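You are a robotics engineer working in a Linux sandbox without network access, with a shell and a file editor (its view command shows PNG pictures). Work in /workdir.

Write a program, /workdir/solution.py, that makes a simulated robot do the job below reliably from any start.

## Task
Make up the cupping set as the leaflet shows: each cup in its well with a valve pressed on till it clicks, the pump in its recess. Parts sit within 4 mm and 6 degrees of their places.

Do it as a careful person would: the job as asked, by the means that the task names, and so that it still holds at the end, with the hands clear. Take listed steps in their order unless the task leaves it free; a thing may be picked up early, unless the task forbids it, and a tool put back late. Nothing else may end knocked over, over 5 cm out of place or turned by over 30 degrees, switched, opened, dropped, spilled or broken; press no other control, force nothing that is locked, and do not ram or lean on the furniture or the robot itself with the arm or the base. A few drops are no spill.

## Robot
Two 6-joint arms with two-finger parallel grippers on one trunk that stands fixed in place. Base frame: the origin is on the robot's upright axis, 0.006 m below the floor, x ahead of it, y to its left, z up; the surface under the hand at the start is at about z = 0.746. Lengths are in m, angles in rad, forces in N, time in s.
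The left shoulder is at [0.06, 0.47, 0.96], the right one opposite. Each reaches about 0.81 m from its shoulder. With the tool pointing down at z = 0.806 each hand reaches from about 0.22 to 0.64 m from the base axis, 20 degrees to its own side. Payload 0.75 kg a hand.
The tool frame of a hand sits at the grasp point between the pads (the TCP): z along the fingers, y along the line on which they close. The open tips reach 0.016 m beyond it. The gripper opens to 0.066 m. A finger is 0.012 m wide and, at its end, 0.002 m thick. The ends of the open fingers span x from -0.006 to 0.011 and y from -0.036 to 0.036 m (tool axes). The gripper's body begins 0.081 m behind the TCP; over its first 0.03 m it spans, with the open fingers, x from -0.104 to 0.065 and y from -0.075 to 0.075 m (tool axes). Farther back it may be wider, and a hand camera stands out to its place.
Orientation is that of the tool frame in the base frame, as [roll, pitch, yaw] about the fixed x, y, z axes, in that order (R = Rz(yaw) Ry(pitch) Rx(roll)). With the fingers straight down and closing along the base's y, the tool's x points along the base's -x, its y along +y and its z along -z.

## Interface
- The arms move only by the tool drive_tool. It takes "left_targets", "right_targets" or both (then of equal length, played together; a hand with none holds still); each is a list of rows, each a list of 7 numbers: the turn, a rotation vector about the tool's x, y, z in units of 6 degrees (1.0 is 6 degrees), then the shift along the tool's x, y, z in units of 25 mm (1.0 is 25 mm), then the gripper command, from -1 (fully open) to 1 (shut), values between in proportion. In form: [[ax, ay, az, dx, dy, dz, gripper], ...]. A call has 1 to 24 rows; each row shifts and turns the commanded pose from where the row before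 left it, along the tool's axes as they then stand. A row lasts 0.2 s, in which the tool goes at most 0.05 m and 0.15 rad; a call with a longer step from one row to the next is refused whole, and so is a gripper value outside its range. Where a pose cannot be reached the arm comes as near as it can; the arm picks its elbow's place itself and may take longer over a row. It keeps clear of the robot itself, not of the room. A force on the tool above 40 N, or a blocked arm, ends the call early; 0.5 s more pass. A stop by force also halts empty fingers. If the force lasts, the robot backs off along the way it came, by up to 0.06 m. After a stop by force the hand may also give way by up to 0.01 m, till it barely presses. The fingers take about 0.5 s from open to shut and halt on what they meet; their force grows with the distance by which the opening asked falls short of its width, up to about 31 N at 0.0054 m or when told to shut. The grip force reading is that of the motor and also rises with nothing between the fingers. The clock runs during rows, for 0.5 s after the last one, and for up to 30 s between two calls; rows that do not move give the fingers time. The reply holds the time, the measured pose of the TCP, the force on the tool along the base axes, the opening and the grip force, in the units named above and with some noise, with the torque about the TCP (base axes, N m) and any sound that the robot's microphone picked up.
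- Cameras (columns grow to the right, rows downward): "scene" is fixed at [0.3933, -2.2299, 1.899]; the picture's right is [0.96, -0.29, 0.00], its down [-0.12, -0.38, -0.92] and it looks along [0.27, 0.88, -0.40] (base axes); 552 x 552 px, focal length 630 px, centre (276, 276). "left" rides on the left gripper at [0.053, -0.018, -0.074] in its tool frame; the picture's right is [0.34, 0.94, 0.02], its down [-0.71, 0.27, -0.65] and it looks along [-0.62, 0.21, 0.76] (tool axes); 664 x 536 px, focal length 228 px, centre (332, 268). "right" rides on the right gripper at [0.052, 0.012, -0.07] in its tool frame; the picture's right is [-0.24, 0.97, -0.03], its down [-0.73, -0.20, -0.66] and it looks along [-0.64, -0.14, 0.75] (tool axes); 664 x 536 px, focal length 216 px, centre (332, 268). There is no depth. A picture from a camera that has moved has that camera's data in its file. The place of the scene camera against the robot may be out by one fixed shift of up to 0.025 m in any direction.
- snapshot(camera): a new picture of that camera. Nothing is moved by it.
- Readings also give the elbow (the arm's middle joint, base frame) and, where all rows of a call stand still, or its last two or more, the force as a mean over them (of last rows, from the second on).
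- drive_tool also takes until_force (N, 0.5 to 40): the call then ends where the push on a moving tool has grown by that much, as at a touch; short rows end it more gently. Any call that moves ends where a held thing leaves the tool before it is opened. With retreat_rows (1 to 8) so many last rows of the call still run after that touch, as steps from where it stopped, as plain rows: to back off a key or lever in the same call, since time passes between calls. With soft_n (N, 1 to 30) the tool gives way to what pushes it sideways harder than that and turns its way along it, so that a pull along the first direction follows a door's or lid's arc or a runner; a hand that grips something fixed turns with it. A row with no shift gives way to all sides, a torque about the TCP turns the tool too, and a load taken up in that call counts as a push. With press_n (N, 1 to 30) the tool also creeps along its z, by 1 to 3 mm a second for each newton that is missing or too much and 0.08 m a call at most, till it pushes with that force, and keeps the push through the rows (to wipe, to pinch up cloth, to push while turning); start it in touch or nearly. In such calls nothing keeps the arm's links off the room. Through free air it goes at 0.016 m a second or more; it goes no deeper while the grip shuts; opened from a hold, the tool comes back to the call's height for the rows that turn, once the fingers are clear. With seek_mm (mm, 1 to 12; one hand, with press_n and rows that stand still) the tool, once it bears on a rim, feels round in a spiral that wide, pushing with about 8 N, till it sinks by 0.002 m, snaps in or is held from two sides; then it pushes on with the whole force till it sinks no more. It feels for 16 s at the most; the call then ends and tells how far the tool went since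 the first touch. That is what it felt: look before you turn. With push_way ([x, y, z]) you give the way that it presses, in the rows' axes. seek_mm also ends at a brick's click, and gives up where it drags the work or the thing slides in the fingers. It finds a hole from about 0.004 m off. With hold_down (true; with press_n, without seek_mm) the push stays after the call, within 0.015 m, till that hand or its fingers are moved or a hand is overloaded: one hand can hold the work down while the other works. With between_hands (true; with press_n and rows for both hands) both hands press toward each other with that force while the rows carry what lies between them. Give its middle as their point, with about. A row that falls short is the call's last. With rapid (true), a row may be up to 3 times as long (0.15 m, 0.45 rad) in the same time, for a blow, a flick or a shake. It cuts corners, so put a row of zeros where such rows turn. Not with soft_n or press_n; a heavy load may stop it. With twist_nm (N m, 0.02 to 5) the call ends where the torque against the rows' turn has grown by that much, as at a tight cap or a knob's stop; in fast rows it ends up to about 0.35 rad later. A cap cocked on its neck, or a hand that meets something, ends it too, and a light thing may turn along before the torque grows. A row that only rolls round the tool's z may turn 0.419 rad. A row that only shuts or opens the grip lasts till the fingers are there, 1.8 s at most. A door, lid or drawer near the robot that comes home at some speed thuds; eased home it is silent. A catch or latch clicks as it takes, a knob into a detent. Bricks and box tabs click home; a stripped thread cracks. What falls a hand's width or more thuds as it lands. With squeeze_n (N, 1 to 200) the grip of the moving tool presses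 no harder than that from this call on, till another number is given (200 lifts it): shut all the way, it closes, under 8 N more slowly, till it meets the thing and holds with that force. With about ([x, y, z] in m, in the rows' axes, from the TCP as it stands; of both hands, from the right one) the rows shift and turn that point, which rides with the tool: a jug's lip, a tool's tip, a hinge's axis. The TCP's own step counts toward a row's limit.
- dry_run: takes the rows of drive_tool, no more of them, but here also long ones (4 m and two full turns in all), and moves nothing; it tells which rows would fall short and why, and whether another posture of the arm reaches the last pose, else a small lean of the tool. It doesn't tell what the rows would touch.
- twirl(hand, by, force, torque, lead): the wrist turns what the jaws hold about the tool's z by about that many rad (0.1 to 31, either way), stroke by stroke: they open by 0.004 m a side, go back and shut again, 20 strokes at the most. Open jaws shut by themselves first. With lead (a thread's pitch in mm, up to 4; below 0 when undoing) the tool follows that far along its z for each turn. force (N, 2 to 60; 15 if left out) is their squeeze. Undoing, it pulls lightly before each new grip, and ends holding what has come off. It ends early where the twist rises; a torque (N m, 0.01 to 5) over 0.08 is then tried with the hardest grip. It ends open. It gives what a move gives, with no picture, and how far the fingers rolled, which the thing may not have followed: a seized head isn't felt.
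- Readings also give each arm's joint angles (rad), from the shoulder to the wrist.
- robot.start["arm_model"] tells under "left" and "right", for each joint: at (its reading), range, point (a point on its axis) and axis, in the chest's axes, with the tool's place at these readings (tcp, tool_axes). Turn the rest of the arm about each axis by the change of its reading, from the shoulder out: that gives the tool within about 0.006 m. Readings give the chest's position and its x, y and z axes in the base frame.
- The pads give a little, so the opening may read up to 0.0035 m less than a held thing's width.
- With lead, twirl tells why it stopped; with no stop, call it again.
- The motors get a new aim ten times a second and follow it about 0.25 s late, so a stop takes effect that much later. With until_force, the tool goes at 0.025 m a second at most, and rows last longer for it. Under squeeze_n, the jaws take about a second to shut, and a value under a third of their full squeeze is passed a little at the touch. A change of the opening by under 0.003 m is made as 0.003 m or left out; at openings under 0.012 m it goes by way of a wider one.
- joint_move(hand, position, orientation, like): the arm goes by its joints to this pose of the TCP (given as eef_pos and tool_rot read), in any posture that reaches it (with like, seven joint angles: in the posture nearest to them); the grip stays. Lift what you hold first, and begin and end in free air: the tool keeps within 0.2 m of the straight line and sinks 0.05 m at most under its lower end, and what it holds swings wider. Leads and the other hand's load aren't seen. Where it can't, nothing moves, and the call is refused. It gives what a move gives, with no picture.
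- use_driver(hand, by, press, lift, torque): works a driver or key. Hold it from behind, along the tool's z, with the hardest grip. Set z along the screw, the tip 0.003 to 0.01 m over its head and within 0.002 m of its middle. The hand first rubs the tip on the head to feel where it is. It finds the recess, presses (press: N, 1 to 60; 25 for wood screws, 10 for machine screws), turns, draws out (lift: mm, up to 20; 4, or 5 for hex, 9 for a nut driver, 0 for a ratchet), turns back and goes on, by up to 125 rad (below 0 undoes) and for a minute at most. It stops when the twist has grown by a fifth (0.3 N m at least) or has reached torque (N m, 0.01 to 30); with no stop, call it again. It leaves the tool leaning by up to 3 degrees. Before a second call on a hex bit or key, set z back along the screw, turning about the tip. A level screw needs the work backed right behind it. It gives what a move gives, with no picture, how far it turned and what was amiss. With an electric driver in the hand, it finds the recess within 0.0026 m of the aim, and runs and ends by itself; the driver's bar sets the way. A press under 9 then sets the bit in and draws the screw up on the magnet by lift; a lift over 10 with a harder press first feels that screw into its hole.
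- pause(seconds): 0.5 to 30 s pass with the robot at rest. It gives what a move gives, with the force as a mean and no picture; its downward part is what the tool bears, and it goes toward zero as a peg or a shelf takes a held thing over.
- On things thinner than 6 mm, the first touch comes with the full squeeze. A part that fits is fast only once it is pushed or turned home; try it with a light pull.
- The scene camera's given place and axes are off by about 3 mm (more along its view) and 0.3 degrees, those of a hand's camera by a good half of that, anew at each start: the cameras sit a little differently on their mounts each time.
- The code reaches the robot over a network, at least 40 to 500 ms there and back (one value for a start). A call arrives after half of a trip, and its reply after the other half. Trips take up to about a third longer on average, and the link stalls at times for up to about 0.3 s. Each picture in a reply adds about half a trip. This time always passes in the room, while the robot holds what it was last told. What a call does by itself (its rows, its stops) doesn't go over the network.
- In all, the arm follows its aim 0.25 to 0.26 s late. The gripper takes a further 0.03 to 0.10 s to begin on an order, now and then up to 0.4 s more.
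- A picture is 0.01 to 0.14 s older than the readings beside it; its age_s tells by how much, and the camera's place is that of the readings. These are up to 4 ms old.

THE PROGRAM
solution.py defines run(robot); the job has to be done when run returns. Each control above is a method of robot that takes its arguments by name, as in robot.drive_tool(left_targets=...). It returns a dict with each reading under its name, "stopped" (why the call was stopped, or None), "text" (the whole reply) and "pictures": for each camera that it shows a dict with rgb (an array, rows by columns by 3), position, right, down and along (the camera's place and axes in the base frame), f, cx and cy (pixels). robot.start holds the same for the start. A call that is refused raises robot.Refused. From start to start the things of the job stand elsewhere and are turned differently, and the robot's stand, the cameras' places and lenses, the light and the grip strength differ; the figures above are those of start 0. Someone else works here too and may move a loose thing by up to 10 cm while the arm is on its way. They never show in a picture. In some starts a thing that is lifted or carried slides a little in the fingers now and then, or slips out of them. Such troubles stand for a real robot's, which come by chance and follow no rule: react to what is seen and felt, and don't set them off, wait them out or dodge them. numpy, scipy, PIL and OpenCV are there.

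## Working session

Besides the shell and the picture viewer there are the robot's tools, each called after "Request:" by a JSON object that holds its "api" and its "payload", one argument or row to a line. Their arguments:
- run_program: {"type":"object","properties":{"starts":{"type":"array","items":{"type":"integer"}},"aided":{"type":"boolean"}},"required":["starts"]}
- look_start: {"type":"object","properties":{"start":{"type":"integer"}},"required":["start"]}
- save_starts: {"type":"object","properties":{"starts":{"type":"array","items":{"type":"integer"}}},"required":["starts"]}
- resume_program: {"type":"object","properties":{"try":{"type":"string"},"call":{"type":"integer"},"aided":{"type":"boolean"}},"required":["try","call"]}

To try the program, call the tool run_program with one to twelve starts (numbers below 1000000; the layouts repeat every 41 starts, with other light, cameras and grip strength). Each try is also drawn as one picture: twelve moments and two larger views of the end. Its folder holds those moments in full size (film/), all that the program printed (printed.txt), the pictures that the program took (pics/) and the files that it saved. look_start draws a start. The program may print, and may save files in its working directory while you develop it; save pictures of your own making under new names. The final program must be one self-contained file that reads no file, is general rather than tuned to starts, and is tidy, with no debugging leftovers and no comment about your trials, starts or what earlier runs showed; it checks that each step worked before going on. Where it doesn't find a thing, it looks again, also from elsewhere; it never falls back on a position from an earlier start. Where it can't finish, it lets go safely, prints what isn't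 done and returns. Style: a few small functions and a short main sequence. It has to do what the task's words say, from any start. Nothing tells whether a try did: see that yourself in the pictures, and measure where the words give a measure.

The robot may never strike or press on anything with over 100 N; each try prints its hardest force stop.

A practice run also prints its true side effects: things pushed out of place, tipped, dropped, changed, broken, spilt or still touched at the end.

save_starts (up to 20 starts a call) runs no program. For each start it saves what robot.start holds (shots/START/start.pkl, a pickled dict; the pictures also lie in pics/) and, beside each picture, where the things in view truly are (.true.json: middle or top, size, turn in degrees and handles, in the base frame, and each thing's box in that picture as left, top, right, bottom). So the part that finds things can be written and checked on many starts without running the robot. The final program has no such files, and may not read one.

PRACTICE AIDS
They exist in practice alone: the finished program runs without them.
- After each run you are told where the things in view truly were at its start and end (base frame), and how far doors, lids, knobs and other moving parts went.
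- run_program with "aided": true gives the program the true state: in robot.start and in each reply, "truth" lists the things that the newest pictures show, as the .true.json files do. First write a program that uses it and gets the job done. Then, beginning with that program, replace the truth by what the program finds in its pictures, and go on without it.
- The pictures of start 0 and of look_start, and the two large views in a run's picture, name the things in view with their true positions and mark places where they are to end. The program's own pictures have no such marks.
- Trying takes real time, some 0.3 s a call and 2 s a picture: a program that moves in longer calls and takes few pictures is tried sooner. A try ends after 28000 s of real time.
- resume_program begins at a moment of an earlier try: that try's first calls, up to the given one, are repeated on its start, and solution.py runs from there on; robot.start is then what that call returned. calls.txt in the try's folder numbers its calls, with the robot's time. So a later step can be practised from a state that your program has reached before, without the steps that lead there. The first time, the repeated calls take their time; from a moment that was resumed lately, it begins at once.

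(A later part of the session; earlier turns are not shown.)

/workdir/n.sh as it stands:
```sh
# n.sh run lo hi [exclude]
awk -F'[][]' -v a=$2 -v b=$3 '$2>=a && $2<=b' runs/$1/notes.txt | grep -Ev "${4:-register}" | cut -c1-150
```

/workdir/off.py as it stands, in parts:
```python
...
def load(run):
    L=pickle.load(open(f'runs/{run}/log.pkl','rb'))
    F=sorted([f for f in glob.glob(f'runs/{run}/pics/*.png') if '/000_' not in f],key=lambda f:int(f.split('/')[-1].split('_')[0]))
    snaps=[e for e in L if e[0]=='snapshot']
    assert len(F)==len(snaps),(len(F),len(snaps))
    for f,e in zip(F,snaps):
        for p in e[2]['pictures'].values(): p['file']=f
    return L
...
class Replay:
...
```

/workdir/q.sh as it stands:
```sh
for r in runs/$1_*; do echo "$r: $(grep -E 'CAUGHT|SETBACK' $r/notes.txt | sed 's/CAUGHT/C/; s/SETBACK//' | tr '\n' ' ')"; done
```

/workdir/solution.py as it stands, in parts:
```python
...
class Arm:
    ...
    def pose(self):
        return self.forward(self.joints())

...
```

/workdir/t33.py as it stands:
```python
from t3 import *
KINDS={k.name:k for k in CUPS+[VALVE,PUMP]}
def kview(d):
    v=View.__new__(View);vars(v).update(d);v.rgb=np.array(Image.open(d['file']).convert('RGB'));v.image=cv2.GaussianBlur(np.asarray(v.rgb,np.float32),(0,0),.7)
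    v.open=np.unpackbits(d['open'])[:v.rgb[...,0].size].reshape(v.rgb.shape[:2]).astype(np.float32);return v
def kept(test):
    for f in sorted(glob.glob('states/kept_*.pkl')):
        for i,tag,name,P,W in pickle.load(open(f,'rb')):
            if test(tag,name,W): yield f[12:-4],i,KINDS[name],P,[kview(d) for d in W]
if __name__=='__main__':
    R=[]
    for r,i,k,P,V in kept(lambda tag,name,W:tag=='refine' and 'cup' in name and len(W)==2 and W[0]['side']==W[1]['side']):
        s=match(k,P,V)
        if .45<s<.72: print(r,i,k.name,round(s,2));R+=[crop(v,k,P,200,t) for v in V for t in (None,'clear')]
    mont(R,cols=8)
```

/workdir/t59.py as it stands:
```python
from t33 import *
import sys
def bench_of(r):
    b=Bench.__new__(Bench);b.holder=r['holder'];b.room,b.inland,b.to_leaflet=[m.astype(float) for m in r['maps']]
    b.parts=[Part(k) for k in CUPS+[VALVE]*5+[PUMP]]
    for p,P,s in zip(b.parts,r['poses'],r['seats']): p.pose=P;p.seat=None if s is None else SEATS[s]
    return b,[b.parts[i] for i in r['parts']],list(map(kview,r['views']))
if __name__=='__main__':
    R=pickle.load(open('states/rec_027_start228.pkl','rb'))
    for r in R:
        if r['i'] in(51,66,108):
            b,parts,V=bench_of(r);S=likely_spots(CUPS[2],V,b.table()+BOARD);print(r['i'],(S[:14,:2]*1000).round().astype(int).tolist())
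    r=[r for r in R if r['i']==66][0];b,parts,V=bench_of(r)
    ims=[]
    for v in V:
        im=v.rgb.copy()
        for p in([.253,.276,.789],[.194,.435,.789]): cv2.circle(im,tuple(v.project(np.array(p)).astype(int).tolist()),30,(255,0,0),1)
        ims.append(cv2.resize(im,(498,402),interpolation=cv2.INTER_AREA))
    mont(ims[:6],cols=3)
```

View /workdir/runs/029_start271/pics/718_right.png

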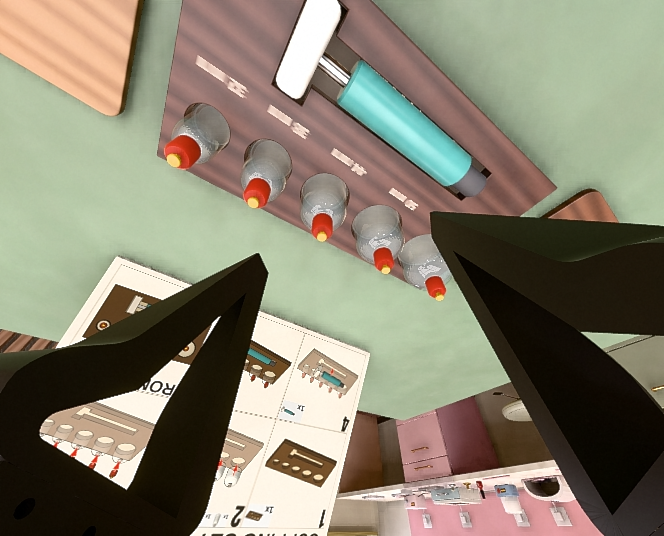

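Request:
{"api": "run_program", "payload": {
  "starts": [237,238,239,240,241,269,257,283],
  "aided": true
}}

```text
start 237: the program ran to its end; ended at 1469 s after 707 calls; force stops 0; side effects: none; picture: runs/030_start237/film.png
truly, at the start (base frame, m): cupping holder middle [0.522, 0.036, 0.754], turned -90.0 degrees; broad vacuum cup middle [0.558, 0.306, 0.784], turned -164.0 degrees; large vacuum cup middle [0.467, 0.371, 0.784], turned -97.0 degrees; medium vacuum cup middle [0.526, 0.378, 0.784], turned -19.0 degrees; small vacuum cup middle [0.457, 0.288, 0.784], turned -97.0 degrees; slim vacuum cup middle [0.452, 0.437, 0.784], turned 17.0 degrees; hand pump middle [0.551, -0.31, 0.767], turned 98.0 degrees; red valve middle [0.479, -0.183, 0.763], turned 85.0 degrees; red valve middle [0.448, -0.317, 0.76], turned 7.0 degrees; red valve middle [0.46, -0.38, 0.76], turned -74.0 degrees; red valve middle [0.497, -0.322, 0.76], turned -157.0 degrees; valve board middle [0.517, -0.283, 0.747], turned -95.0 degrees; vacuum cup board middle [0.511, 0.364, 0.747], turned -97.0 degrees
truly, at the end (base frame, m): cupping holder middle [0.522, 0.037, 0.754], turned -90.0 degrees; broad vacuum cup middle [0.561, 0.152, 0.783], turned -177.0 degrees; large vacuum cup middle [0.562, 0.082, 0.783], turned 17.0 degrees; medium vacuum cup middle [0.562, 0.017, 0.783], turned 90.0 degrees; small vacuum cup middle [0.562, -0.04, 0.783], turned -146.0 degrees; slim vacuum cup middle [0.561, -0.09, 0.783], turned -53.0 degrees; hand pump middle [0.479, 0.036, 0.766], turned -91.0 degrees; red valve middle [0.562, 0.017, 0.817], turned -166.0 degrees; red valve middle [0.562, -0.04, 0.817], turned -154.0 degrees; red valve middle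 [0.561, -0.09, 0.817], turned -155.0 degrees; red valve middle [0.562, 0.082, 0.817], turned 158.0 degrees; red valve middle [0.561, 0.152, 0.817], turned 171.0 degrees; vacuum cup board middle [0.511, 0.364, 0.747], turned -97.0 degrees; valve board middle [0.517, -0.283, 0.747], turned -95.0 degrees
Setback: the pump does not go in.
The set is made up.
cpu 150 calls 708

start 238: the program ran to its end; ended at 1191 s after 556 calls; force stops 0; side effects: none; picture: runs/030_start238/film.png
truly, at the start (base frame, m): cupping holder middle [0.45, 0.014, 0.761], turned -86.0 degrees; broad vacuum cup middle [0.457, 0.325, 0.791], turned 156.0 degrees; large vacuum cup middle [0.347, 0.343, 0.791], turned -91.0 degrees; medium vacuum cup middle [0.456, 0.4, 0.791], turned 32.0 degrees; small vacuum cup middle [0.422, 0.223, 0.791], turned 55.0 degrees; slim vacuum cup middle [0.347, 0.419, 0.791], turned 132.0 degrees; hand pump middle [0.521, -0.252, 0.771], turned 180.0 degrees; red valve middle [0.325, -0.389, 0.758], turned 119.0 degrees; red valve middle [0.437, -0.199, 0.767], turned 24.0 degrees; red valve middle [0.387, -0.287, 0.77], turned 19.0 degrees; red valve middle [0.372, -0.329, 0.767], turned 29.0 degrees; red valve middle [0.456, -0.347, 0.767], turned -173.0 degrees; vacuum cup board middle [0.392, 0.341, 0.754], turned -91.0 degrees; valve board middle [0.426, -0.288, 0.754], turned -87.0 degrees; cupping set leaflet middle [0.725, 0.051, 0.882], turned -84.0 degrees
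truly, at the end (base frame, m): cupping holder middle [0.45, 0.015, 0.761], turned -86.0 degrees; broad vacuum cup middle [0.483, 0.132, 0.79], turned 138.0 degrees; large vacuum cup middle [0.487, 0.063, 0.79], turned -112.0 degrees; medium vacuum cup middle [0.491, 0.001, 0.79], turned 145.0 degrees; small vacuum cup middle [0.495, -0.058, 0.79], turned -140.0 degrees; slim vacuum cup middle [0.498, -0.109, 0.79], turned 53.0 degrees; hand pump middle [0.406, 0.012, 0.773], turned -85.0 degrees; red valve middle [0.495, -0.058, 0.824], turned -147.0 degrees; red valve middle [0.498, -0.109, 0.824], turned -176.0 degrees; red valve middle [0.491, 0.001, 0.824], turned 157.0 degrees; red valve middle [0.483, 0.132, 0.824], turned 128.0 degrees; red valve middle [0.487, 0.063, 0.824], turned 179.0 degrees; vacuum cup board middle [0.392, 0.341, 0.754], turned -91.0 degrees; valve board middle [0.426, -0.287, 0.754], turned -87.0 degrees
Setback: the pump is not where it was expected.
The set is made up.
cpu 139 calls 557

start 239: the program ran to its end; ended at 1222 s after 614 calls; force stops 0; side effects: none; picture: runs/030_start239/film.png
truly, at the start (base frame, m): cupping holder middle [0.405, 0.08, 0.749], turned -85.0 degrees; broad vacuum cup middle [0.394, 0.357, 0.78], turned -73.0 degrees; large vacuum cup middle [0.309, 0.396, 0.78], turned -85.0 degrees; medium vacuum cup middle [0.388, 0.476, 0.78], turned 8.0 degrees; small vacuum cup middle [0.317, 0.313, 0.78], turned -85.0 degrees; slim vacuum cup middle [0.298, 0.474, 0.78], turned 60.0 degrees; hand pump middle [0.413, -0.262, 0.762], turned 88.0 degrees; red valve middle [0.366, -0.133, 0.758], turned 87.0 degrees; red valve middle [0.341, -0.232, 0.756], turned 165.0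 degrees; red valve middle [0.359, -0.307, 0.756], turned -108.0 degrees; red valve middle [0.444, -0.348, 0.756], turned 121.0 degrees; red valve middle [0.361, -0.363, 0.747], turned -100.0 degrees; valve board middle [0.409, -0.232, 0.743], turned -93.0 degrees; vacuum cup board middle [0.354, 0.398, 0.743], turned -85.0 degrees; cupping set leaflet middle [0.701, 0.132, 0.871], turned -77.0 degrees
truly, at the end (base frame, m): cupping holder middle [0.405, 0.08, 0.749], turned -85.0 degrees; broad vacuum cup middle [0.436, 0.197, 0.779], turned -92.0 degrees; large vacuum cup middle [0.44, 0.129, 0.779], turned -112.0 degrees; medium vacuum cup middle [0.447, 0.065, 0.779], turned -39.0 degrees; small vacuum cup middle [0.45, 0.008, 0.779], turned -102.0 degrees; slim vacuum cup middle [0.456, -0.044, 0.779], turned 146.0 degrees; hand pump middle [0.361, 0.074, 0.761], turned -86.0 degrees; red valve middle [0.45, 0.008, 0.813], turned 91.0 degrees; red valve middle [0.456, -0.044, 0.813], turned -116.0 degrees; red valve middle [0.436, 0.197, 0.813], turned 35.0 degrees; red valve middle [0.447, 0.065, 0.813], turned 140.0 degrees; red valve middle [0.44, 0.129, 0.813], turned -179.0 degrees; vacuum cup board middle [0.354, 0.398, 0.743], turned -85.0 degrees; valve board middle [0.409, -0.232, 0.743], turned -93.0 degrees
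Setback: the valve slipped out of the fingers.
The set is made up.
cpu 135 calls 615

start 240: the program ran to its end; ended at 1351 s after 595 calls; force stops 0; side effects: none; picture: runs/030_start240/film.png
truly, at the start (base frame, m): cupping holder middle [0.57, -0.071, 0.754], turned -103.0 degrees; broad vacuum cup middle [0.68, 0.191, 0.784], turned 117.0 degrees; large vacuum cup middle [0.582, 0.256, 0.784], turned -95.0 degrees; medium vacuum cup middle [0.66, 0.298, 0.784], turned 52.0 degrees; small vacuum cup middle [0.562, 0.395, 0.775], turned -14.0 degrees; slim vacuum cup middle [0.601, 0.326, 0.784], turned 134.0 degrees; hand pump middle [0.523, -0.506, 0.767], turned 72.0 degrees; red valve middle [0.497, -0.335, 0.76], turned -48.0 degrees; red valve middle [0.352, -0.409, 0.751], turned 126.0 degrees; red valve middle [0.427, -0.453, 0.76], turned -38.0 degrees; red valve middle [0.339, -0.381, 0.751], turned 162.0 degrees; red valve middle [0.386, -0.491, 0.751], turned -88.0 degrees; valve board middle [0.479, -0.369, 0.747], turned -102.0 degrees
truly, at the end (base frame, m): cupping holder middle [0.57, -0.071, 0.754], turned -102.0 degrees; broad vacuum cup middle [0.634, 0.032, 0.783], turned 73.0 degrees; large vacuum cup middle [0.62, -0.035, 0.783], turned -107.0 degrees; medium vacuum cup middle [0.605, -0.099, 0.783], turned 1.0 degrees; small vacuum cup middle [0.594, -0.153, 0.783], turned -73.0 degrees; slim vacuum cup middle [0.583, -0.203, 0.783], turned 72.0 degrees; hand pump middle [0.527, -0.064, 0.766], turned -103.0 degrees; red valve middle [0.594, -0.153, 0.817], turned -165.0 degrees; red valve middle [0.62, -0.035, 0.817], turned 42.0 degrees; red valve middle [0.605, -0.099, 0.817], turned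 -173.0 degrees; red valve middle [0.634, 0.032, 0.817], turned -157.0 degrees; valve board middle [0.479, -0.37, 0.747], turned -102.0 degrees
The set is made up.
cpu 132 calls 596

start 241: the program ran to its end; ended at 1443 s after 673 calls; force stops 0; side effects: none; picture: runs/030_start241/film.png
truly, at the start (base frame, m): cupping holder middle [0.465, -0.08, 0.747], turned -104.0 degrees; broad vacuum cup middle [0.48, 0.285, 0.777], turned -102.0 degrees; large vacuum cup middle [0.536, 0.163, 0.777], turned -104.0 degrees; medium vacuum cup middle [0.582, 0.251, 0.777], turned 124.0 degrees; small vacuum cup middle [0.475, 0.164, 0.777], turned -105.0 degrees; slim vacuum cup middle [0.531, 0.308, 0.777], turned -121.0 degrees; hand pump middle [0.38, -0.517, 0.759], turned -69.0 degrees; red valve middle [0.394, -0.36, 0.754], turned -97.0 degrees; red valve middle [0.313, -0.256, 0.745], turned 75.0 degrees; red valve middle [0.453, -0.31, 0.754], turned -53.0 degrees; red valve middle [0.33, -0.383, 0.754], turned -69.0 degrees; red valve middle [0.307, -0.441, 0.756], turned 22.0 degrees; valve board middle [0.371, -0.374, 0.741], turned -104.0 degrees
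truly, at the end (base frame, m): cupping holder middle [0.465, -0.08, 0.747], turned -104.0 degrees; broad vacuum cup middle [0.532, 0.02, 0.776], turned -141.0 degrees; large vacuum cup middle [0.515, -0.047, 0.776], turned -140.0 degrees; medium vacuum cup middle [0.5, -0.108, 0.776], turned 67.0 degrees; small vacuum cup middle [0.487, -0.163, 0.776], turned -152.0 degrees; slim vacuum cup middle [0.472, -0.214, 0.776], turned 171.0 degrees; hand pump middle [0.422, -0.072, 0.759], turned -104.0 degrees; red valve middle [0.487, -0.163, 0.81], turned -129.0 degrees; red valve middle [0.472, -0.214, 0.81], turned -14.0 degrees; red valve middle [0.5, -0.108, 0.81], turned 171.0 degrees; red valve middle [0.515, -0.047, 0.81], turned 83.0 degrees; red valve middle [0.532, 0.02, 0.81], turned -178.0 degrees; valve board middle [0.371, -0.374, 0.741], turned -104.0 degrees; vacuum cup board middle [0.54, 0.231, 0.741], turned -105.0 degrees
Setback: the valve is not where it was expected.
Not in place: the pump.
cpu 155 calls 674

start 269: the program ran to its end; ended at 1249 s after 571 calls; force stops 0; side effects: none; picture: runs/030_start269/film.png
truly, at the start (base frame, m): cupping holder middle [0.371, 0.081, 0.742], turned -77.0 degrees; broad vacuum cup middle [0.319, 0.396, 0.772], turned 124.0 degrees; large vacuum cup middle [0.231, 0.356, 0.772], turned -76.0 degrees; medium vacuum cup middle [0.283, 0.468, 0.772], turned 57.0 degrees; small vacuum cup middle [0.251, 0.274, 0.772], turned -76.0 degrees; slim vacuum cup middle [0.192, 0.433, 0.772], turned -167.0 degrees; hand pump middle [0.511, -0.362, 0.755], turned 83.0 degrees; red valve middle [0.393, -0.308, 0.748], turned -20.0 degrees; red valve middle [0.389, -0.09, 0.739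], turned 73.0 degrees; red valve middle [0.339, -0.301, 0.739], turned -151.0 degrees; red valve middle [0.35, -0.363, 0.739], turned 126.0 degrees; red valve middle [0.47, -0.209, 0.748], turned -35.0 degrees; valve board middle [0.422, -0.247, 0.735], turned -78.0 degrees; vacuum cup board middle [0.275, 0.365, 0.735], turned -76.0 degrees; cupping set leaflet middle [0.68, 0.178, 0.864], turned -77.0 degrees
truly, at the end (base frame, m): cupping holder middle [0.371, 0.081, 0.742], turned -77.0 degrees; broad vacuum cup middle [0.383, 0.203, 0.771], turned 98.0 degrees; large vacuum cup middle [0.4, 0.134, 0.771], turned -97.0 degrees; medium vacuum cup middle [0.415, 0.074, 0.771], turned -32.0 degrees; small vacuum cup middle [0.429, 0.016, 0.771], turned 27.0 degrees; slim vacuum cup middle [0.439, -0.034, 0.771], turned 46.0 degrees; hand pump middle [0.329, 0.07, 0.754], turned -78.0 degrees; red valve middle [0.415, 0.074, 0.805], turned -146.0 degrees; red valve middle [0.383, 0.203, 0.805], turned -29.0 degrees; red valve middle [0.4, 0.134, 0.805], turned -111.0 degrees; red valve middle [0.439, -0.034, 0.805], turned 175.0 degrees; red valve middle [0.429, 0.016, 0.805], turned -111.0 degrees; vacuum cup board middle [0.275, 0.365, 0.735], turned -76.0 degrees; valve board middle [0.421, -0.245, 0.735], turned -79.0 degrees
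The set is made up.
cpu 140 calls 572

start 257: the program ran to its end; ended at 1500 s after 638 calls; force stops 0; side effects: none; picture: runs/030_start257/film.png
truly, at the start (base frame, m): cupping holder middle [0.461, 0.048, 0.753], turned -89.0 degrees; broad vacuum cup middle [0.464, 0.296, 0.783], turned -43.0 degrees; large vacuum cup middle [0.378, 0.356, 0.783], turned -86.0 degrees; medium vacuum cup middle [0.456, 0.391, 0.783], turned 5.0 degrees; small vacuum cup middle [0.36, 0.468, 0.783], turned -79.0 degrees; slim vacuum cup middle [0.372, 0.419, 0.783], turned -113.0 degrees; hand pump middle [0.519, -0.252, 0.766], turned -105.0 degrees; red valve middle [0.407, -0.183, 0.762], turned 95.0 degrees; red valve middle [0.468, -0.291, 0.759], turned -6.0 degrees; red valve middle [0.403, -0.389, 0.759], turned -139.0 degrees; red valve middle [0.423, -0.31, 0.759], turned -138.0 degrees; red valve middle [0.463, -0.414, 0.75], turned 28.0 degrees; vacuum cup board middle [0.423, 0.358, 0.746], turned -86.0 degrees; valve board middle [0.463, -0.274, 0.746], turned -85.0 degrees
truly, at the end (base frame, m): cupping holder middle [0.461, 0.048, 0.753], turned -89.0 degrees; broad vacuum cup middle [0.498, 0.163, 0.782], turned -89.0 degrees; large vacuum cup middle [0.5, 0.094, 0.782], turned -104.0 degrees; medium vacuum cup middle [0.502, 0.03, 0.782], turned -29.0 degrees; small vacuum cup middle [0.503, -0.027, 0.782], turned 35.0 degrees; slim vacuum cup middle [0.504, -0.077, 0.782], turned 176.0 degrees; hand pump middle [0.417, 0.045, 0.765], turned -90.0 degrees; red valve middle [0.503, -0.027, 0.816], turned 108.0 degrees; red valve middle [0.498, 0.163, 0.816], turned 138.0 degrees; red valve middle [0.504, -0.077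, 0.816], turned -157.0 degrees; red valve middle [0.5, 0.094, 0.816], turned 142.0 degrees; red valve middle [0.502, 0.03, 0.816], turned 54.0 degrees; vacuum cup board middle [0.423, 0.358, 0.746], turned -86.0 degrees; valve board middle [0.463, -0.275, 0.746], turned -85.0 degrees
Setback: the broad cup slipped out of the fingers.
Setback: the broad cup slipped out of the fingers.
The set is made up.
cpu 147 calls 639

start 283: the program ran to its end; ended at 1406 s after 606 calls; force stops 0; side effects: none; picture: runs/030_start283/film.png
truly, at the start (base frame, m): cupping holder middle [0.443, 0.062, 0.759], turned -94.0 degrees; broad vacuum cup middle [0.508, 0.316, 0.789], turned 148.0 degrees; large vacuum cup middle [0.416, 0.38, 0.789], turned -92.0 degrees; medium vacuum cup middle [0.515, 0.392, 0.789], turned -22.0 degrees; small vacuum cup middle [0.413, 0.296, 0.789], turned -92.0 degrees; slim vacuum cup middle [0.439, 0.449, 0.789], turned 139.0 degrees; hand pump middle [0.415, -0.257, 0.772], turned -95.0 degrees; red valve middle [0.42, -0.373, 0.766], turned -162.0 degrees; red valve middle [0.451, -0.11, 0.756], turned 101.0 degrees; red valve middle [0.361, -0.382, 0.756], turned -94.0 degrees; red valve middle [0.343, -0.27, 0.766], turned 66.0 degrees; red valve middle [0.35, -0.328, 0.766], turned -154.0 degrees; valve board middle [0.385, -0.254, 0.753], turned -95.0 degrees; vacuum cup board middle [0.461, 0.377, 0.753], turned -92.0 degrees
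truly, at the end (base frame, m): cupping holder middle [0.443, 0.062, 0.759], turned -94.0 degrees; broad vacuum cup middle [0.49, 0.174, 0.788], turned 133.0 degrees; large vacuum cup middle [0.487, 0.104, 0.788], turned -116.0 degrees; medium vacuum cup middle [0.482, 0.04, 0.788], turned -56.0 degrees; small vacuum cup middle [0.479, -0.016, 0.788], turned 105.0 degrees; slim vacuum cup middle [0.475, -0.067, 0.788], turned 62.0 degrees; hand pump middle [0.4, 0.065, 0.771], turned -94.0 degrees; red valve middle [0.482, 0.04, 0.822], turned 121.0 degrees; red valve middle [0.49, 0.174, 0.822], turned -50.0 degrees; red valve middle [0.487, 0.104, 0.822], turned 89.0 degrees; red valve middle [0.479, -0.016, 0.822], turned -143.0 degrees; red valve middle [0.475, -0.067, 0.822], turned -148.0 degrees; vacuum cup board middle [0.461, 0.377, 0.753], turned -92.0 degrees; valve board middle [0.385, -0.254, 0.753], turned -95.0 degrees
The set is made up.
cpu 128 calls 607
```

```bash
cd /workdir && bash q.sh 030 | cut -c1-260; grep -n "PLAN the pump" runs/030_start241/notes.txt | cut -c1-200; tail -75 runs/030_start241/notes.txt | grep -v -E "route|valve" | cut -c1-190
```

```text
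runs/030_start237: [576] C [583] C [591] C [602] C [615] C [623] C [630] C [638] C [646] C [651] C [652]  the pump does not go in 
runs/030_start238: [263] C [507]  the pump is not where it was expected 
runs/030_start239: [377]  the valve slipped out of the fingers 
runs/030_start240: 
runs/030_start241: [557]  the valve is not where it was expected 
runs/030_start257: [172] C [236]  the broad cup slipped out of the fingers [261]  the broad cup slipped out of the fingers 
runs/030_start269: 
runs/030_start283: [113] C 
451:[617] PLAN the pump 0.46 right final 0.03 tilts [3, -1] [ 376.5 -523.5 768.4] [419. -69.9 774.7]
[635] register left 0.66 [ 2. 1. -0.5]
[635] held [(0.84), (0.73)] 0.78 0.77 [-0.1 0. -0.5] [ 0.3 -0. -2.2] | true [-3, 2, 0] T3
[636] above [-1.1 0.2 9.7] [0.85, 0.86, 1.14, -0.01, 1.15, -0.46]
[637] sinks 3.2 2.4
[638] sinks 2.1 2.1
[638] lowered True [ 0.8 -0.3 2.1] [-3.6 -5.2 2.1]
[643] register right 0.71 [1.1 0.4 0.3]
[643] register left 0.7 [ 1.7 1.1 -0.3]
[643] refine pump 0.78 0.85 [-0.8 -2.2 -0.3] [-0.25, -0.97, -0.0] | true [-3, 2, 0] T0
[643] CONFIRM the pump [2.3 0.4]
[650] register left 0.59 [-0.1 0.2 -0. ]
[650] register right 0.74 [ 0.4 -0.3 0.3]
[650] refine pump 0.85 0.87 [ 1.2 0.4 -7.2] [-0.26, -0.96, 0.05] | true [-2, 5, -2] T0
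[650] CONFIRM the pump [1.2 7.2]
[655] refine pump 0.76 0.68 [-2.5 -2.4 6.3] [-0.25, -0.97, 0.0] | true [-3, 3, 0] T0
[655] refine pump 0.76 0.68 [-0. 0. -0.] [-0.25, -0.97, 0.0] | true [-3, 3, 0] T0
[655] CONFIRM the pump [2.4 0.9]
[661] register left 0.56 [-0.3 0.2 -0.1]
[661] register right 0.72 [ 0.3 -0.1 0.2]
[661] refine pump 0.82 0.87 [ 0. 0.3 -6. ] [-0.25, -0.97, 0.06] | true [-2, 5, -1] T0
[661] CONFIRM the pump [0.6 6. ]
[666] refine pump 0.75 0.67 [-1.3 -2.2 5.3] [-0.25, -0.97, 0.0] | true [-3, 3, 0] T0
[666] refine pump 0.76 0.67 [-0. 0. -0.] [-0.25, -0.97, 0.0] | true [-3, 3, 0] T0
[666] CONFIRM the pump [2.3 0.7]
[672] register left 0.58 [-0.1 0.1 0. ]
[672] register right 0.73 [ 0.1 -0.1 0.1]
[672] refine pump 0.79 0.87 [ 0.7 0.1 -5.7] [-0.26, -0.97, 0.04] | true [-2, 5, -1] T0
[672] CONFIRM the pump [0.7 5.7]
```

```bash
cd /workdir && bash n.sh 030_start237 545 700 | grep -v -E "route|register|sinks" | cut -c1-170 | head -120
```

```text
[553] refine pump 0.88 0.83 [-7. -0.5 -2.9] [-0.46, 0.89, -0.0] | true [3, -1, -1] T0
[553] refine pump 0.88 0.83 [ 0. 0. -0.] [-0.46, 0.89, -0.0] | true [3, -1, -1] T0
[553] CONFIRM the pump [225.5 8.3]
[553] PLAN the pump 1.07 left final 0.03 tilts [-8, -8] [364.7 25.1 767.3] [480.7 36.5 780.5]
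[555] refine pump 0.86 0.82 [-0.5 0.5 -0.1] [-0.46, 0.89, -0.0] | true [2, -1, -1] T0
[558] at pick [-0.2 0.1 -2.4] [ 0.8 -1.5 1.4]
[559] shut 0.0288 0.03 24.0
[566] held [(0.84), (0.81)] 0.82 0.83 [0.2 0.1 4.2] [ 0.2 -0. -0. ] | true [3, 1, 0] T6
[570] held [(0.84), (0.84)] 0.77 0.84 [-0.5 -0. -2.9] [0.3 0. 1.5] TURNED | true [3, 1, -1] T5
[574] above [-3.5 1. 6.1] [-0.78, 1.1, 0.67, -0.09, 1.3, -2.31]
[576] lowered False [-0.8 -0.8 4.9] [-6.6 6.6 4.7]
[576] CAUGHT
[579] held [(0.82), (0.85)] 0.83 0.84 [ 0.3 -0.1 0.3] [ 0. -0. 0.1] | true [3, 1, -1] T4
[581] above [0.1 0.1 8.9] [-0.77, 1.1, 0.67, -0.09, 1.3, -2.3]
[583] lowered False [-0.6 -0.1 5.2] [-11. 9.8 7.1]
[583] CAUGHT
[586] held [(0.81), (0.85)] 0.83 0.84 [0.2 0.1 0.2] [0. 0. 0.9] | true [3, 1, 0] T5
[590] above [ 0.6 -0.5 9.9] [-0.78, 1.11, 0.64, -0.09, 1.31, -2.3]
[591] lowered False [-0.6 -0.1 5.7] [-2.5 1.5 7.2]
[591] CAUGHT
[594] held [(0.83), (0.84)] 0.76 0.83 [-0.3 -0.4 -2.6] [ 0.1 -0. 1.2] TURNED | true [3, 1, -1] T4
[598] held [(0.81), (0.87)] 0.84 0.84 [-0. 0.1 0.2] [ 0. -0. 0.2] | true [3, 1, 0] T5
[601] above [-0.7 0.7 9.1] [-0.78, 1.12, 0.63, -0.07, 1.34, -2.31]
[602] lowered False [-1.8 -0.5 5.7] [-7.4 8. 6.6]
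[602] CAUGHT
[605] held [(0.68), (0.86)] 0.76 0.8 [-0.2 0.3 0.7] [-0. -0. 1.2] | true [3, 1, 0] T4
[609] held [(0.72), (0.87)] 0.79 0.83 [-0. 0.1 -0.3] [-0.1 0. 1.2] | true [3, 1, 0] T5
[613] above [-0.7 0.6 9.3] [-0.78, 1.11, 0.65, -0.07, 1.33, -2.31]
[615] lowered False [ 1.4 -1.2 4.9] [ 2.1 -0.5 10.1]
[615] CAUGHT
[618] held [(0.75), (0.86)] 0.8 0.84 [0.4 0.1 0.5] [-0. 0. 1.2] | true [3, 0, 1] T5
[622] above [-1.6 0.9 6.4] [-0.78, 1.13, 0.62, -0.07, 1.34, -2.31]
[623] lowered False [ 1. -1.5 5.7] [-6.6 6.5 7.7]
[623] CAUGHT
[626] held [(0.76), (0.86)] 0.81 0.84 [-0.2 -0.1 -0.3] [-0. 0. 1.2] | true [3, 1, 0] T4
[628] above [-0.5 0.4 11.4] [-0.78, 1.1, 0.65, -0.07, 1.32, -2.31]
[630] lowered False [ 0.4 -0.9 4.7] [ 1.1 1.1 16.9]
[630] CAUGHT
[633] held [(0.85), (0.84)] 0.85 0.84 [ 0.1 -0.2 -0.3] [0. 0. 0.4] | true [3, 1, 0] T5
[637] above [ 0.4 -0.8 11.8] [-0.78, 1.1, 0.65, -0.07, 1.31, -2.32]
[638] lowered False [ 0. -1.7 5.6] [-6.1 6.6 3.8]
[638] CAUGHT
[641] held [(0.69), (0.85)] 0.77 0.83 [-0.2 0.1 0.4] [-0. 0. 1.3] | true [3, 1, 0] T4
[645] above [-0.4 -0.1 9.4] [-0.78, 1.13, 0.62, -0.07, 1.34, -2.31]
[646] lowered False [ 0.2 -0.9 5.7] [0.9 0.6 7.3]
[646] CAUGHT
[649] held [(0.79), (0.85)] 0.82 0.84 [ 0.3 -0. -0.1] [0.1 0. 1.1] | true [3, 1, 0] T4
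[650] above [ 0.1 0.6 10.5] [-0.78, 1.11, 0.64, -0.07, 1.33, -2.31]
[651] lowered False [-1.3 -0.5 5.7] [-6.7 8.5 9.8]
[651] CAUGHT
[652] SETBACK the pump does not go in
[662] set down [ 0.1 0.4 -0.2] [-0.5 -0.5 1.8]
[669] refine pump 0.88 0.83 [ 2. -0.6 2.6] [-0.47, 0.88, -0.0] | true [3, -1, -1] T0
[669] refine pump 0.87 0.84 [ 0. -0. -0.1] [-0.47, 0.88, -0.0] | true [3, -1, -1] T0
[669] CONFIRM the pump [225.9 8.5]
[669] PLAN the pump 0.67 left final 0.03 tilts [-8, -8] [365.8 26.1 767.2] [480.7 36.5 780.5]
[671] refine pump 0.86 0.81 [-0.5 0.4 -0.4] [-0.47, 0.88, 0.0] | true [3, -1, -1] T0
[676] at pick [-0.3 0.2 -2.7] [ 4.2 -5.6 -1.5]
[677] shut 0.0292 0.03 24.0
[685] held [(0.8), (0.8)] 0.8 0.81 [ 0.3 -0.8 3.5] [ 0.1 0. -0.6] | true [3, 1, 0] T6
[689] held [(0.82), (0.82)] 0.82 0.84 [ 0.4 0. -0.2] [ 0. 0. -0.6] | true [3, 1, 0] T6
[693] above [0.4 0.9 7.5] [-0.77, 1.07, 0.73, -0.11, 1.25, -2.3]
[695] lowered True [ 0.9 -0.8 3.9] [-5.6 4.8 4.3]
[700] refine pump 0.82 0.82 [ 1.3 -1. 0.1] [-0.02, -1.0, -0.0] | true [3, 1, -1] T0
[700] CONFIRM the pump [1.7 0.8]
```

```bash
cd /workdir && cat tr.py | head -20; python3 tr.py 030_start237 565 596 pump | cut -c1-200; python3 tr.py 030_start237 688 700 pump | cut -c1-200; cat rp.py | head -60; cat t32.py
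```

```text
import sys,pickle,numpy as np
L=pickle.load(open(f'runs/{sys.argv[1]}/log.pkl','rb'));seen=set()
for i in range(int(sys.argv[2]),min(len(L),int(sys.argv[3]))):
    r=L[i][2]
    for t in (r.get('truth') or []) if isinstance(r,dict) else []:
        k=(t['name'],*np.round(t['centre'],3).tolist())
        if sys.argv[4] in t['name'] and k not in seen: seen.add(k);print(i,k,t['yaw'],t.get('tilt'))
565 ('hand pump', 0.48, 0.038, 0.807) -90.0 6
567 ('hand pump', 0.475, 0.04, 0.782) -90.0 5
568 ('hand pump', 0.477, 0.038, 0.777) -90.0 5
571 ('hand pump', 0.479, 0.037, 0.78) -90.0 5
572 ('hand pump', 0.478, 0.037, 0.778) -90.0 5
573 ('hand pump', 0.477, 0.038, 0.778) -90.0 5
574 ('hand pump', 0.475, 0.038, 0.776) -90.0 5
575 ('hand pump', 0.476, 0.037, 0.776) -91.0 5
576 ('hand pump', 0.477, 0.036, 0.776) -91.0 5
577 ('hand pump', 0.475, 0.039, 0.784) -91.0 4
580 ('hand pump', 0.475, 0.04, 0.779) -90.0 5
581 ('hand pump', 0.478, 0.038, 0.779) -90.0 6
582 ('hand pump', 0.477, 0.038, 0.776) -90.0 5
584 ('hand pump', 0.477, 0.038, 0.786) -90.0 5
587 ('hand pump', 0.477, 0.038, 0.781) -90.0 5
589 ('hand pump', 0.477, 0.036, 0.778) -90.0 5
590 ('hand pump', 0.478, 0.035, 0.78) -90.0 5
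592 ('hand pump', 0.474, 0.038, 0.778) -90.0 4
595 ('hand pump', 0.475, 0.038, 0.779) -90.0 4
688 ('hand pump', 0.478, 0.038, 0.783) -90.0 6
690 ('hand pump', 0.477, 0.038, 0.779) -90.0 5
691 ('hand pump', 0.476, 0.038, 0.779) -91.0 6
692 ('hand pump', 0.479, 0.037, 0.783) -90.0 6
693 ('hand pump', 0.478, 0.038, 0.778) -90.0 6
694 ('hand pump', 0.477, 0.037, 0.776) -90.0 6
695 ('hand pump', 0.478, 0.037, 0.776) -91.0 6
696 ('hand pump', 0.479, 0.036, 0.766) -91.0 0
import sys,off
from t3 import *
def replay(run_,stop=None,loud=False):
    off.KEEP=True;off.LOUD=loud;off.LOG.clear();off.KEPT.clear();off.NOTES.clear();L=load(run_)
    init=View.__init__
    def ini(s,arm,p): init(s,arm,p);s.rgb=p['rgb']
    View.__init__=ini
    try: off.run(Replay(L,stop))
    except End as e: print('end',e)
    View.__init__=init
    return L
def show(lo,hi,tags=None,size=330,cols=5,pad=.9):
    ims=[]
    for i,tag,k,P,W in off.KEPT:
        if lo<=i<=hi and (not tags or tag in tags):
            for v,pose in W:
                v.pose=pose;im=crop(v,k,P,size,pad=pad*(1.6 if k is VALVE else .8));cv2.putText(im,f'{i} {tag} {v.arm.side}',(3,14),0,.5,(255,0,0),1);ims.append(im)
    mont(ims,cols=cols)
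if __name__=='__main__':
    lo,hi=int(sys.argv[2]),int(sys.argv[3]);replay(sys.argv[1],hi)
    print('\n'.join(n for n in off.NOTES if lo<=int(n[1:n.index(']')])<=hi and len(sys.argv)>5))
    show(lo,hi,sys.argv[4].split(',') if len(sys.argv)>4 and sys.argv[4]!='-' else None)
import sys,pickle
import off,numpy as np
# saves the close looks of a try: (call, kind, pose, [(rgb,pose,open,focal,centre,side)])
run_,stop=sys.argv[1],int(sys.argv[2])
G={'KEEP':True};exec(open(f'runs/{run_}/solution.py').read(),G)
G['print']=lambda *a:None
init=G['View'].__init__
def ini(s,arm,p): init(s,arm,p);s.file=p['file']
G['View'].__init__=ini
try: G['run'](off.Replay(off.load(run_),stop))
except off.End as e: pass
out=[]
for i,tag,k,P,W in G['KEPT']:
    out.append((i,tag,k.name,P,[dict(file=v.file,pose=p,open=np.packbits(v.open>0),focal=v.focal,centre=v.centre,side=v.arm.side,lowest=v.lowest) for v,p in W]))
pickle.dump(out,open(f'states/kept_{run_}.pkl','wb'))
```

```bash
cd /workdir && cat > t64.py <<'E'
import sys,off,numpy as np
run_=sys.argv[1]
G={};exec(open(f'runs/{run_}/solution.py').read(),G)
G['print']=lambda *a:None
d=G['dbg']
def dbg(*a):
    d(*a)
    if a[0] in('lowered','above'):
        f=sys._getframe(1).f_locals
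        if f['seat'] is G['PUMP_SEAT']:
            arm,b=f['arm'],f['bench'];aim=f['aim']
            tips=G['carry'](arm.pose(),G['hand_points'](0.03))[:,2].min()
            held=arm.pose()@arm.hold
            tips_aim=G['carry'](aim@G['inverse'](arm.hold),G['hand_points'](0.03))[:,2].min()
            top=aim[2,3]-0.007
            print(run_,G['NOTES'][-1][:60],'| tips over top',round((tips-top)*1000,1),'at aim',round((tips_aim-top)*1000,1),'roll',np.degrees(held[2,1]).round(1),'pitch',np.degrees(held[2,2]).round(1),'mid short',round(1000*(G['carry'](held,[0,0,.1])-G['carry'](aim,[0,0,.1]))[2],1))
G['dbg']=dbg
try: G['run'](off.Replay(off.load(run_),None))
except off.End as e: pass
E
nproc; ls -d runs/030* runs/029* | sed 's/runs.//' | timeout 570 xargs -P $(nproc) -n1 python3 t64.py | grep lowered | sort | cut -c1-170
```

```text
2
029_start216 [625] lowered True [ 1. -0.2 1.2] [ 4.8 -6.4 -3. ] | tips over top 2.1 at aim 0.8 roll 0.2 pitch 0.1 mid short 1.3
029_start219 [574] lowered True [ 0.7 -0.6 0.8] [ 0.9 -1. 0.3] | tips over top 2.2 at aim 1.2 roll 0.2 pitch 0.3 mid short 1.0
029_start220 [654] lowered True [-0.6 -0.4 0.4] [-1.1 1.1 -0.1] | tips over top 2.6 at aim 2.2 roll -0.1 pitch 0.2 mid short 0.5
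029_start223 [528] lowered False [1.3 1. 4.2] [-1.9 -4.2 1.8] | tips over top 2.4 at aim -0.9 roll 0.2 pitch -0.6 mid short 3.4
029_start223 [534] lowered True [0.5 0.6 3.8] [ 3.9 3.3 10.7] | tips over top 2.1 at aim -1.1 roll 0.3 pitch -0.4 mid short 3.3
029_start224 [557] lowered True [-0. 0. 1.2] [-4.3 -7.8 6.3] | tips over top -0.0 at aim -1.4 roll -0.2 pitch 0.1 mid short 1.4
029_start236 [560] lowered True [-2. -0.1 1.1] [-5.1 5.1 0.3] | tips over top 0.3 at aim -1.0 roll -0.1 pitch 0.1 mid short 1.3
029_start268 [553] lowered True [1.9 0.7 2. ] [-0.8 -1. 2.5] | tips over top 2.1 at aim 0.7 roll 0.2 pitch -0.6 mid short 1.4
029_start271 [639] lowered False [2.5 1.2 6.4] [-2.1 -1.8 1.6] | tips over top 6.1 at aim 0.2 roll 0.6 pitch -0.4 mid short 6.1
029_start271 [645] lowered True [0.3 0.2 3.3] [ 1.1 -0.5 0.4] | tips over top 3.1 at aim -0.0 roll 0.4 pitch -0.3 mid short 3.2
```

```bash
cd /workdir && echo 030_start237 028_start228 | timeout 570 xargs -P 2 -n1 python3 t64.py | grep lowered | sort | cut -c1-170
```

```text
028_start228 [665] lowered False [0.4 1.6 7.8] [-4.2 -8.1 5.7] | tips over top 7.0 at aim -0.1 roll 0.7 pitch -0.7 mid short 7.2
028_start228 [670] lowered False [0.5 1.2 5.8] [0.1 0.6 5. ] | tips over top 4.8 at aim -0.5 roll 0.2 pitch -0.5 mid short 5.3
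028_start228 [676] lowered False [-1.1 1.8 5.5] [-2.3 -3.4 4. ] | tips over top 4.5 at aim -0.8 roll 0.2 pitch -0.3 mid short 5.3
028_start228 [681] lowered False [0. 1.2 7.6] [-0.5 0.5 3.6] | tips over top 5.6 at aim -1.0 roll 0.2 pitch -0.7 mid short 6.6
028_start228 [686] lowered False [0.2 0.9 5.7] [0.1 0.8 4.2] | tips over top 4.2 at aim -0.9 roll 0.1 pitch -0.5 mid short 5.1
028_start228 [693] lowered False [0.9 2.7 7. ] [0.7 1.1 3.9] | tips over top 4.9 at aim -1.2 roll 0.3 pitch -0.5 mid short 6.2
028_start228 [698] lowered False [1. 0.8 7.6] [-1.7 -0.7 5.2] | tips over top 6.1 at aim -0.6 roll 0.0 pitch -0.5 mid short 6.7
028_start228 [704] lowered True [-0.3 2. 3.6] [-1. -0.9 5.2] | tips over top 2.0 at aim -1.1 roll 0.3 pitch -0.3 mid short 3.2
028_start228 [771] lowered True [ 0.5 -0.6 -0.4] [ 0.9 -1.7 1. ] | tips over top 1.5 at aim 1.5 roll -0.0 pitch 0.4 mid short -0.0
030_start237 [576] lowered False [-0.8 -0.8 4.9] [-6.6 6.6 4.7] | tips over top 2.7 at aim -2.4 roll -0.3 pitch 0.2 mid short 5.1
030_start237 [583] lowered False [-0.6 -0.1 5.2] [-11. 9.8 7.1] | tips over top 2.5 at aim -2.7 roll -0.3 pitch 0.0 mid short 5.2
030_start237 [591] lowered False [-0.6 -0.1 5.7] [-2.5 1.5 7.2] | tips over top 2.7 at aim -3.0 roll -0.2 pitch -0.0 mid short 5.6
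030_start237 [602] lowered False [-1.8 -0.5 5.7] [-7.4 8. 6.6] | tips over top 2.7 at aim -2.5 roll -0.2 pitch -0.2 mid short 5.3
030_start237 [615] lowered False [ 1.4 -1.2 4.9] [ 2.1 -0.5 10.1] | tips over top 2.8 at aim -2.9 roll 0.1 pitch 0.5 mid short 5.7
030_start237 [623] lowered False [ 1. -1.5 5.7] [-6.6 6.5 7.7] | tips over top 2.7 at aim -3.3 roll -0.2 pitch 0.3 mid short 6.1
030_start237 [630] lowered False [ 0.4 -0.9 4.7] [ 1.1 1.1 16.9] | tips over top 2.4 at aim -3.0 roll 0.1 pitch 0.5 mid short 5.5
030_start237 [638] lowered False [ 0. -1.7 5.6] [-6.1 6.6 3.8] | tips over top 2.7 at aim -2.7 roll -0.3 pitch 0.0 mid short 5.5
030_start237 [646] lowered False [ 0.2 -0.9 5.7] [0.9 0.6 7.3] | tips over top 2.6 at aim -3.1 roll -0.0 pitch 0.1 mid short 5.7
030_start237 [651] lowered False [-1.3 -0.5 5.7] [-6.7 8.5 9.8] | tips over top 2.9 at aim -3.0 roll -0.4 pitch 0.2 mid short 6.0
030_start237 [695] lowered True [ 0.9 -0.8 3.9] [-5.6 4.8 4.3] | tips over top 2.6 at aim -1.8 roll 0.1 pitch 0.3 mid short 4.4
```

```bash
cd /workdir && bash n.sh 028_start228 625 662 | grep -v -E "route|register" | cut -c1-170; ls states | grep 228; cat t44.py; sed -n 1,30p t62.py
```

```text
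[633] found pump 0.78 [ 517.9 -458.9 764.6] [0.04, 1.0, 0.01]
[639] refine pump 0.82 0.77 [ 1. -0.2 -5.2] [0.02, 0.99, 0.1] | true [6, -1, -1] T46
[639] refine pump 0.82 0.78 [ 0.1 0.3 -0.4] [0.02, 0.99, 0.11] | true [6, -1, 0] T46
[639] CONFIRM the pump [658.9 13.4]
[639] PLAN the pump 0.65 right final 0.03 tilts [7, 13] [ 520. -361.9 781.2] [335.9 71. 788.5]
[642] refine pump 0.83 0.91 [-0.1 0.2 0.4] [0.01, 0.99, 0.12] | true [5, -1, 1] T46
[645] at pick [ 0.5 0.2 -0.7] [-0.1 0.4 1.3]
[646] shut 0.029 0.03 24.4
[656] held [(0.74), (0.88)] 0.81 0.86 [-0.1 -1.3 0.9] [ 0.5 0.1 -0.8] | true [6, 4, 1] T43
[660] held [(0.73), (0.86)] 0.42 0.79 [ 0.7 -0.1 -14.3] [-0.4 0.4 7.8] TURNED | true [6, 5, 1] T44
rec_027_start228.pkl
from t33 import *
import sys
R=[]
for i,tag,name,P,W in pickle.load(open(f'states/kept_{sys.argv[1]}.pkl','rb')):
    if int(sys.argv[2])<=i<=int(sys.argv[3]) and tag in sys.argv[4]:
        for v in map(kview,W):
            im=crop(v,KINDS[name],P,300,pad=1.1);cv2.putText(im,f'{i} {v.side}',(3,14),0,.5,(255,0,0),1);R.append(im)
mont(R,cols=4)
from t59 import *
import time
for f in sorted(glob.glob('states/rec_*.pkl'))[int(sys.argv[1])::2]:
    run_=f[11:-4];L=pickle.load(open(f'runs/{run_}/log.pkl','rb'));R=pickle.load(open(f,'rb'));done=set()
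    for r in R:
        key=(r['views'][0]['file'],r['parts'][0])
        if key in done: continue
        b,parts,V=bench_of(r);t=time.time();recognise(b,parts,V,r['demand']);t=time.time()-t
        T=[t for e in L[max(0,r['i']-3*len(V)-4):r['i']+1] if isinstance(e[2],dict) for t in e[2].get('truth') or []]
        err=[round(1000*min([length(carry(p.pose,p.kind.height/2*UP)-t['centre']) for t in T if p.kind.name.split()[0] in t['name'] and 'board' not in t['name']]+[9])) if p.pose is not None else None for p in parts]
        last=not any((q['views'][0]['file'],q['parts'][0])==key and q['i']>r['i'] for q in R)
        if None not in err: done.add(key)
        if (None not in err or last) and (None in err or max(err)>15 or not last or len(V)>4): print(run_,r['i'],parts[0].kind.name,'views',len(V),err,'earlier than before'*(not last),round(t),flush=True)
```

```bash
cd /workdir && python3 t32.py 028_start228 712 && python3 t44.py 028_start228 639 660 refine,held && cat t33.py | head -20
```

```text
from t3 import *
KINDS={k.name:k for k in CUPS+[VALVE,PUMP]}
def kview(d):
    v=View.__new__(View);vars(v).update(d);v.rgb=np.array(Image.open(d['file']).convert('RGB'));v.image=cv2.GaussianBlur(np.asarray(v.rgb,np.float32),(0,0),.7)
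    v.open=np.unpackbits(d['open'])[:v.rgb[...,0].size].reshape(v.rgb.shape[:2]).astype(np.float32);return v
def kept(test):
    for f in sorted(glob.glob('states/kept_*.pkl')):
        for i,tag,name,P,W in pickle.load(open(f,'rb')):
            if test(tag,name,W): yield f[12:-4],i,KINDS[name],P,[kview(d) for d in W]
if __name__=='__main__':
    R=[]
    for r,i,k,P,V in kept(lambda tag,name,W:tag=='refine' and 'cup' in name and len(W)==2 and W[0]['side']==W[1]['side']):
        s=match(k,P,V)
        if .45<s<.72: print(r,i,k.name,round(s,2));R+=[crop(v,k,P,200,t) for v in V for t in (None,'clear')]
    mont(R,cols=8)
```

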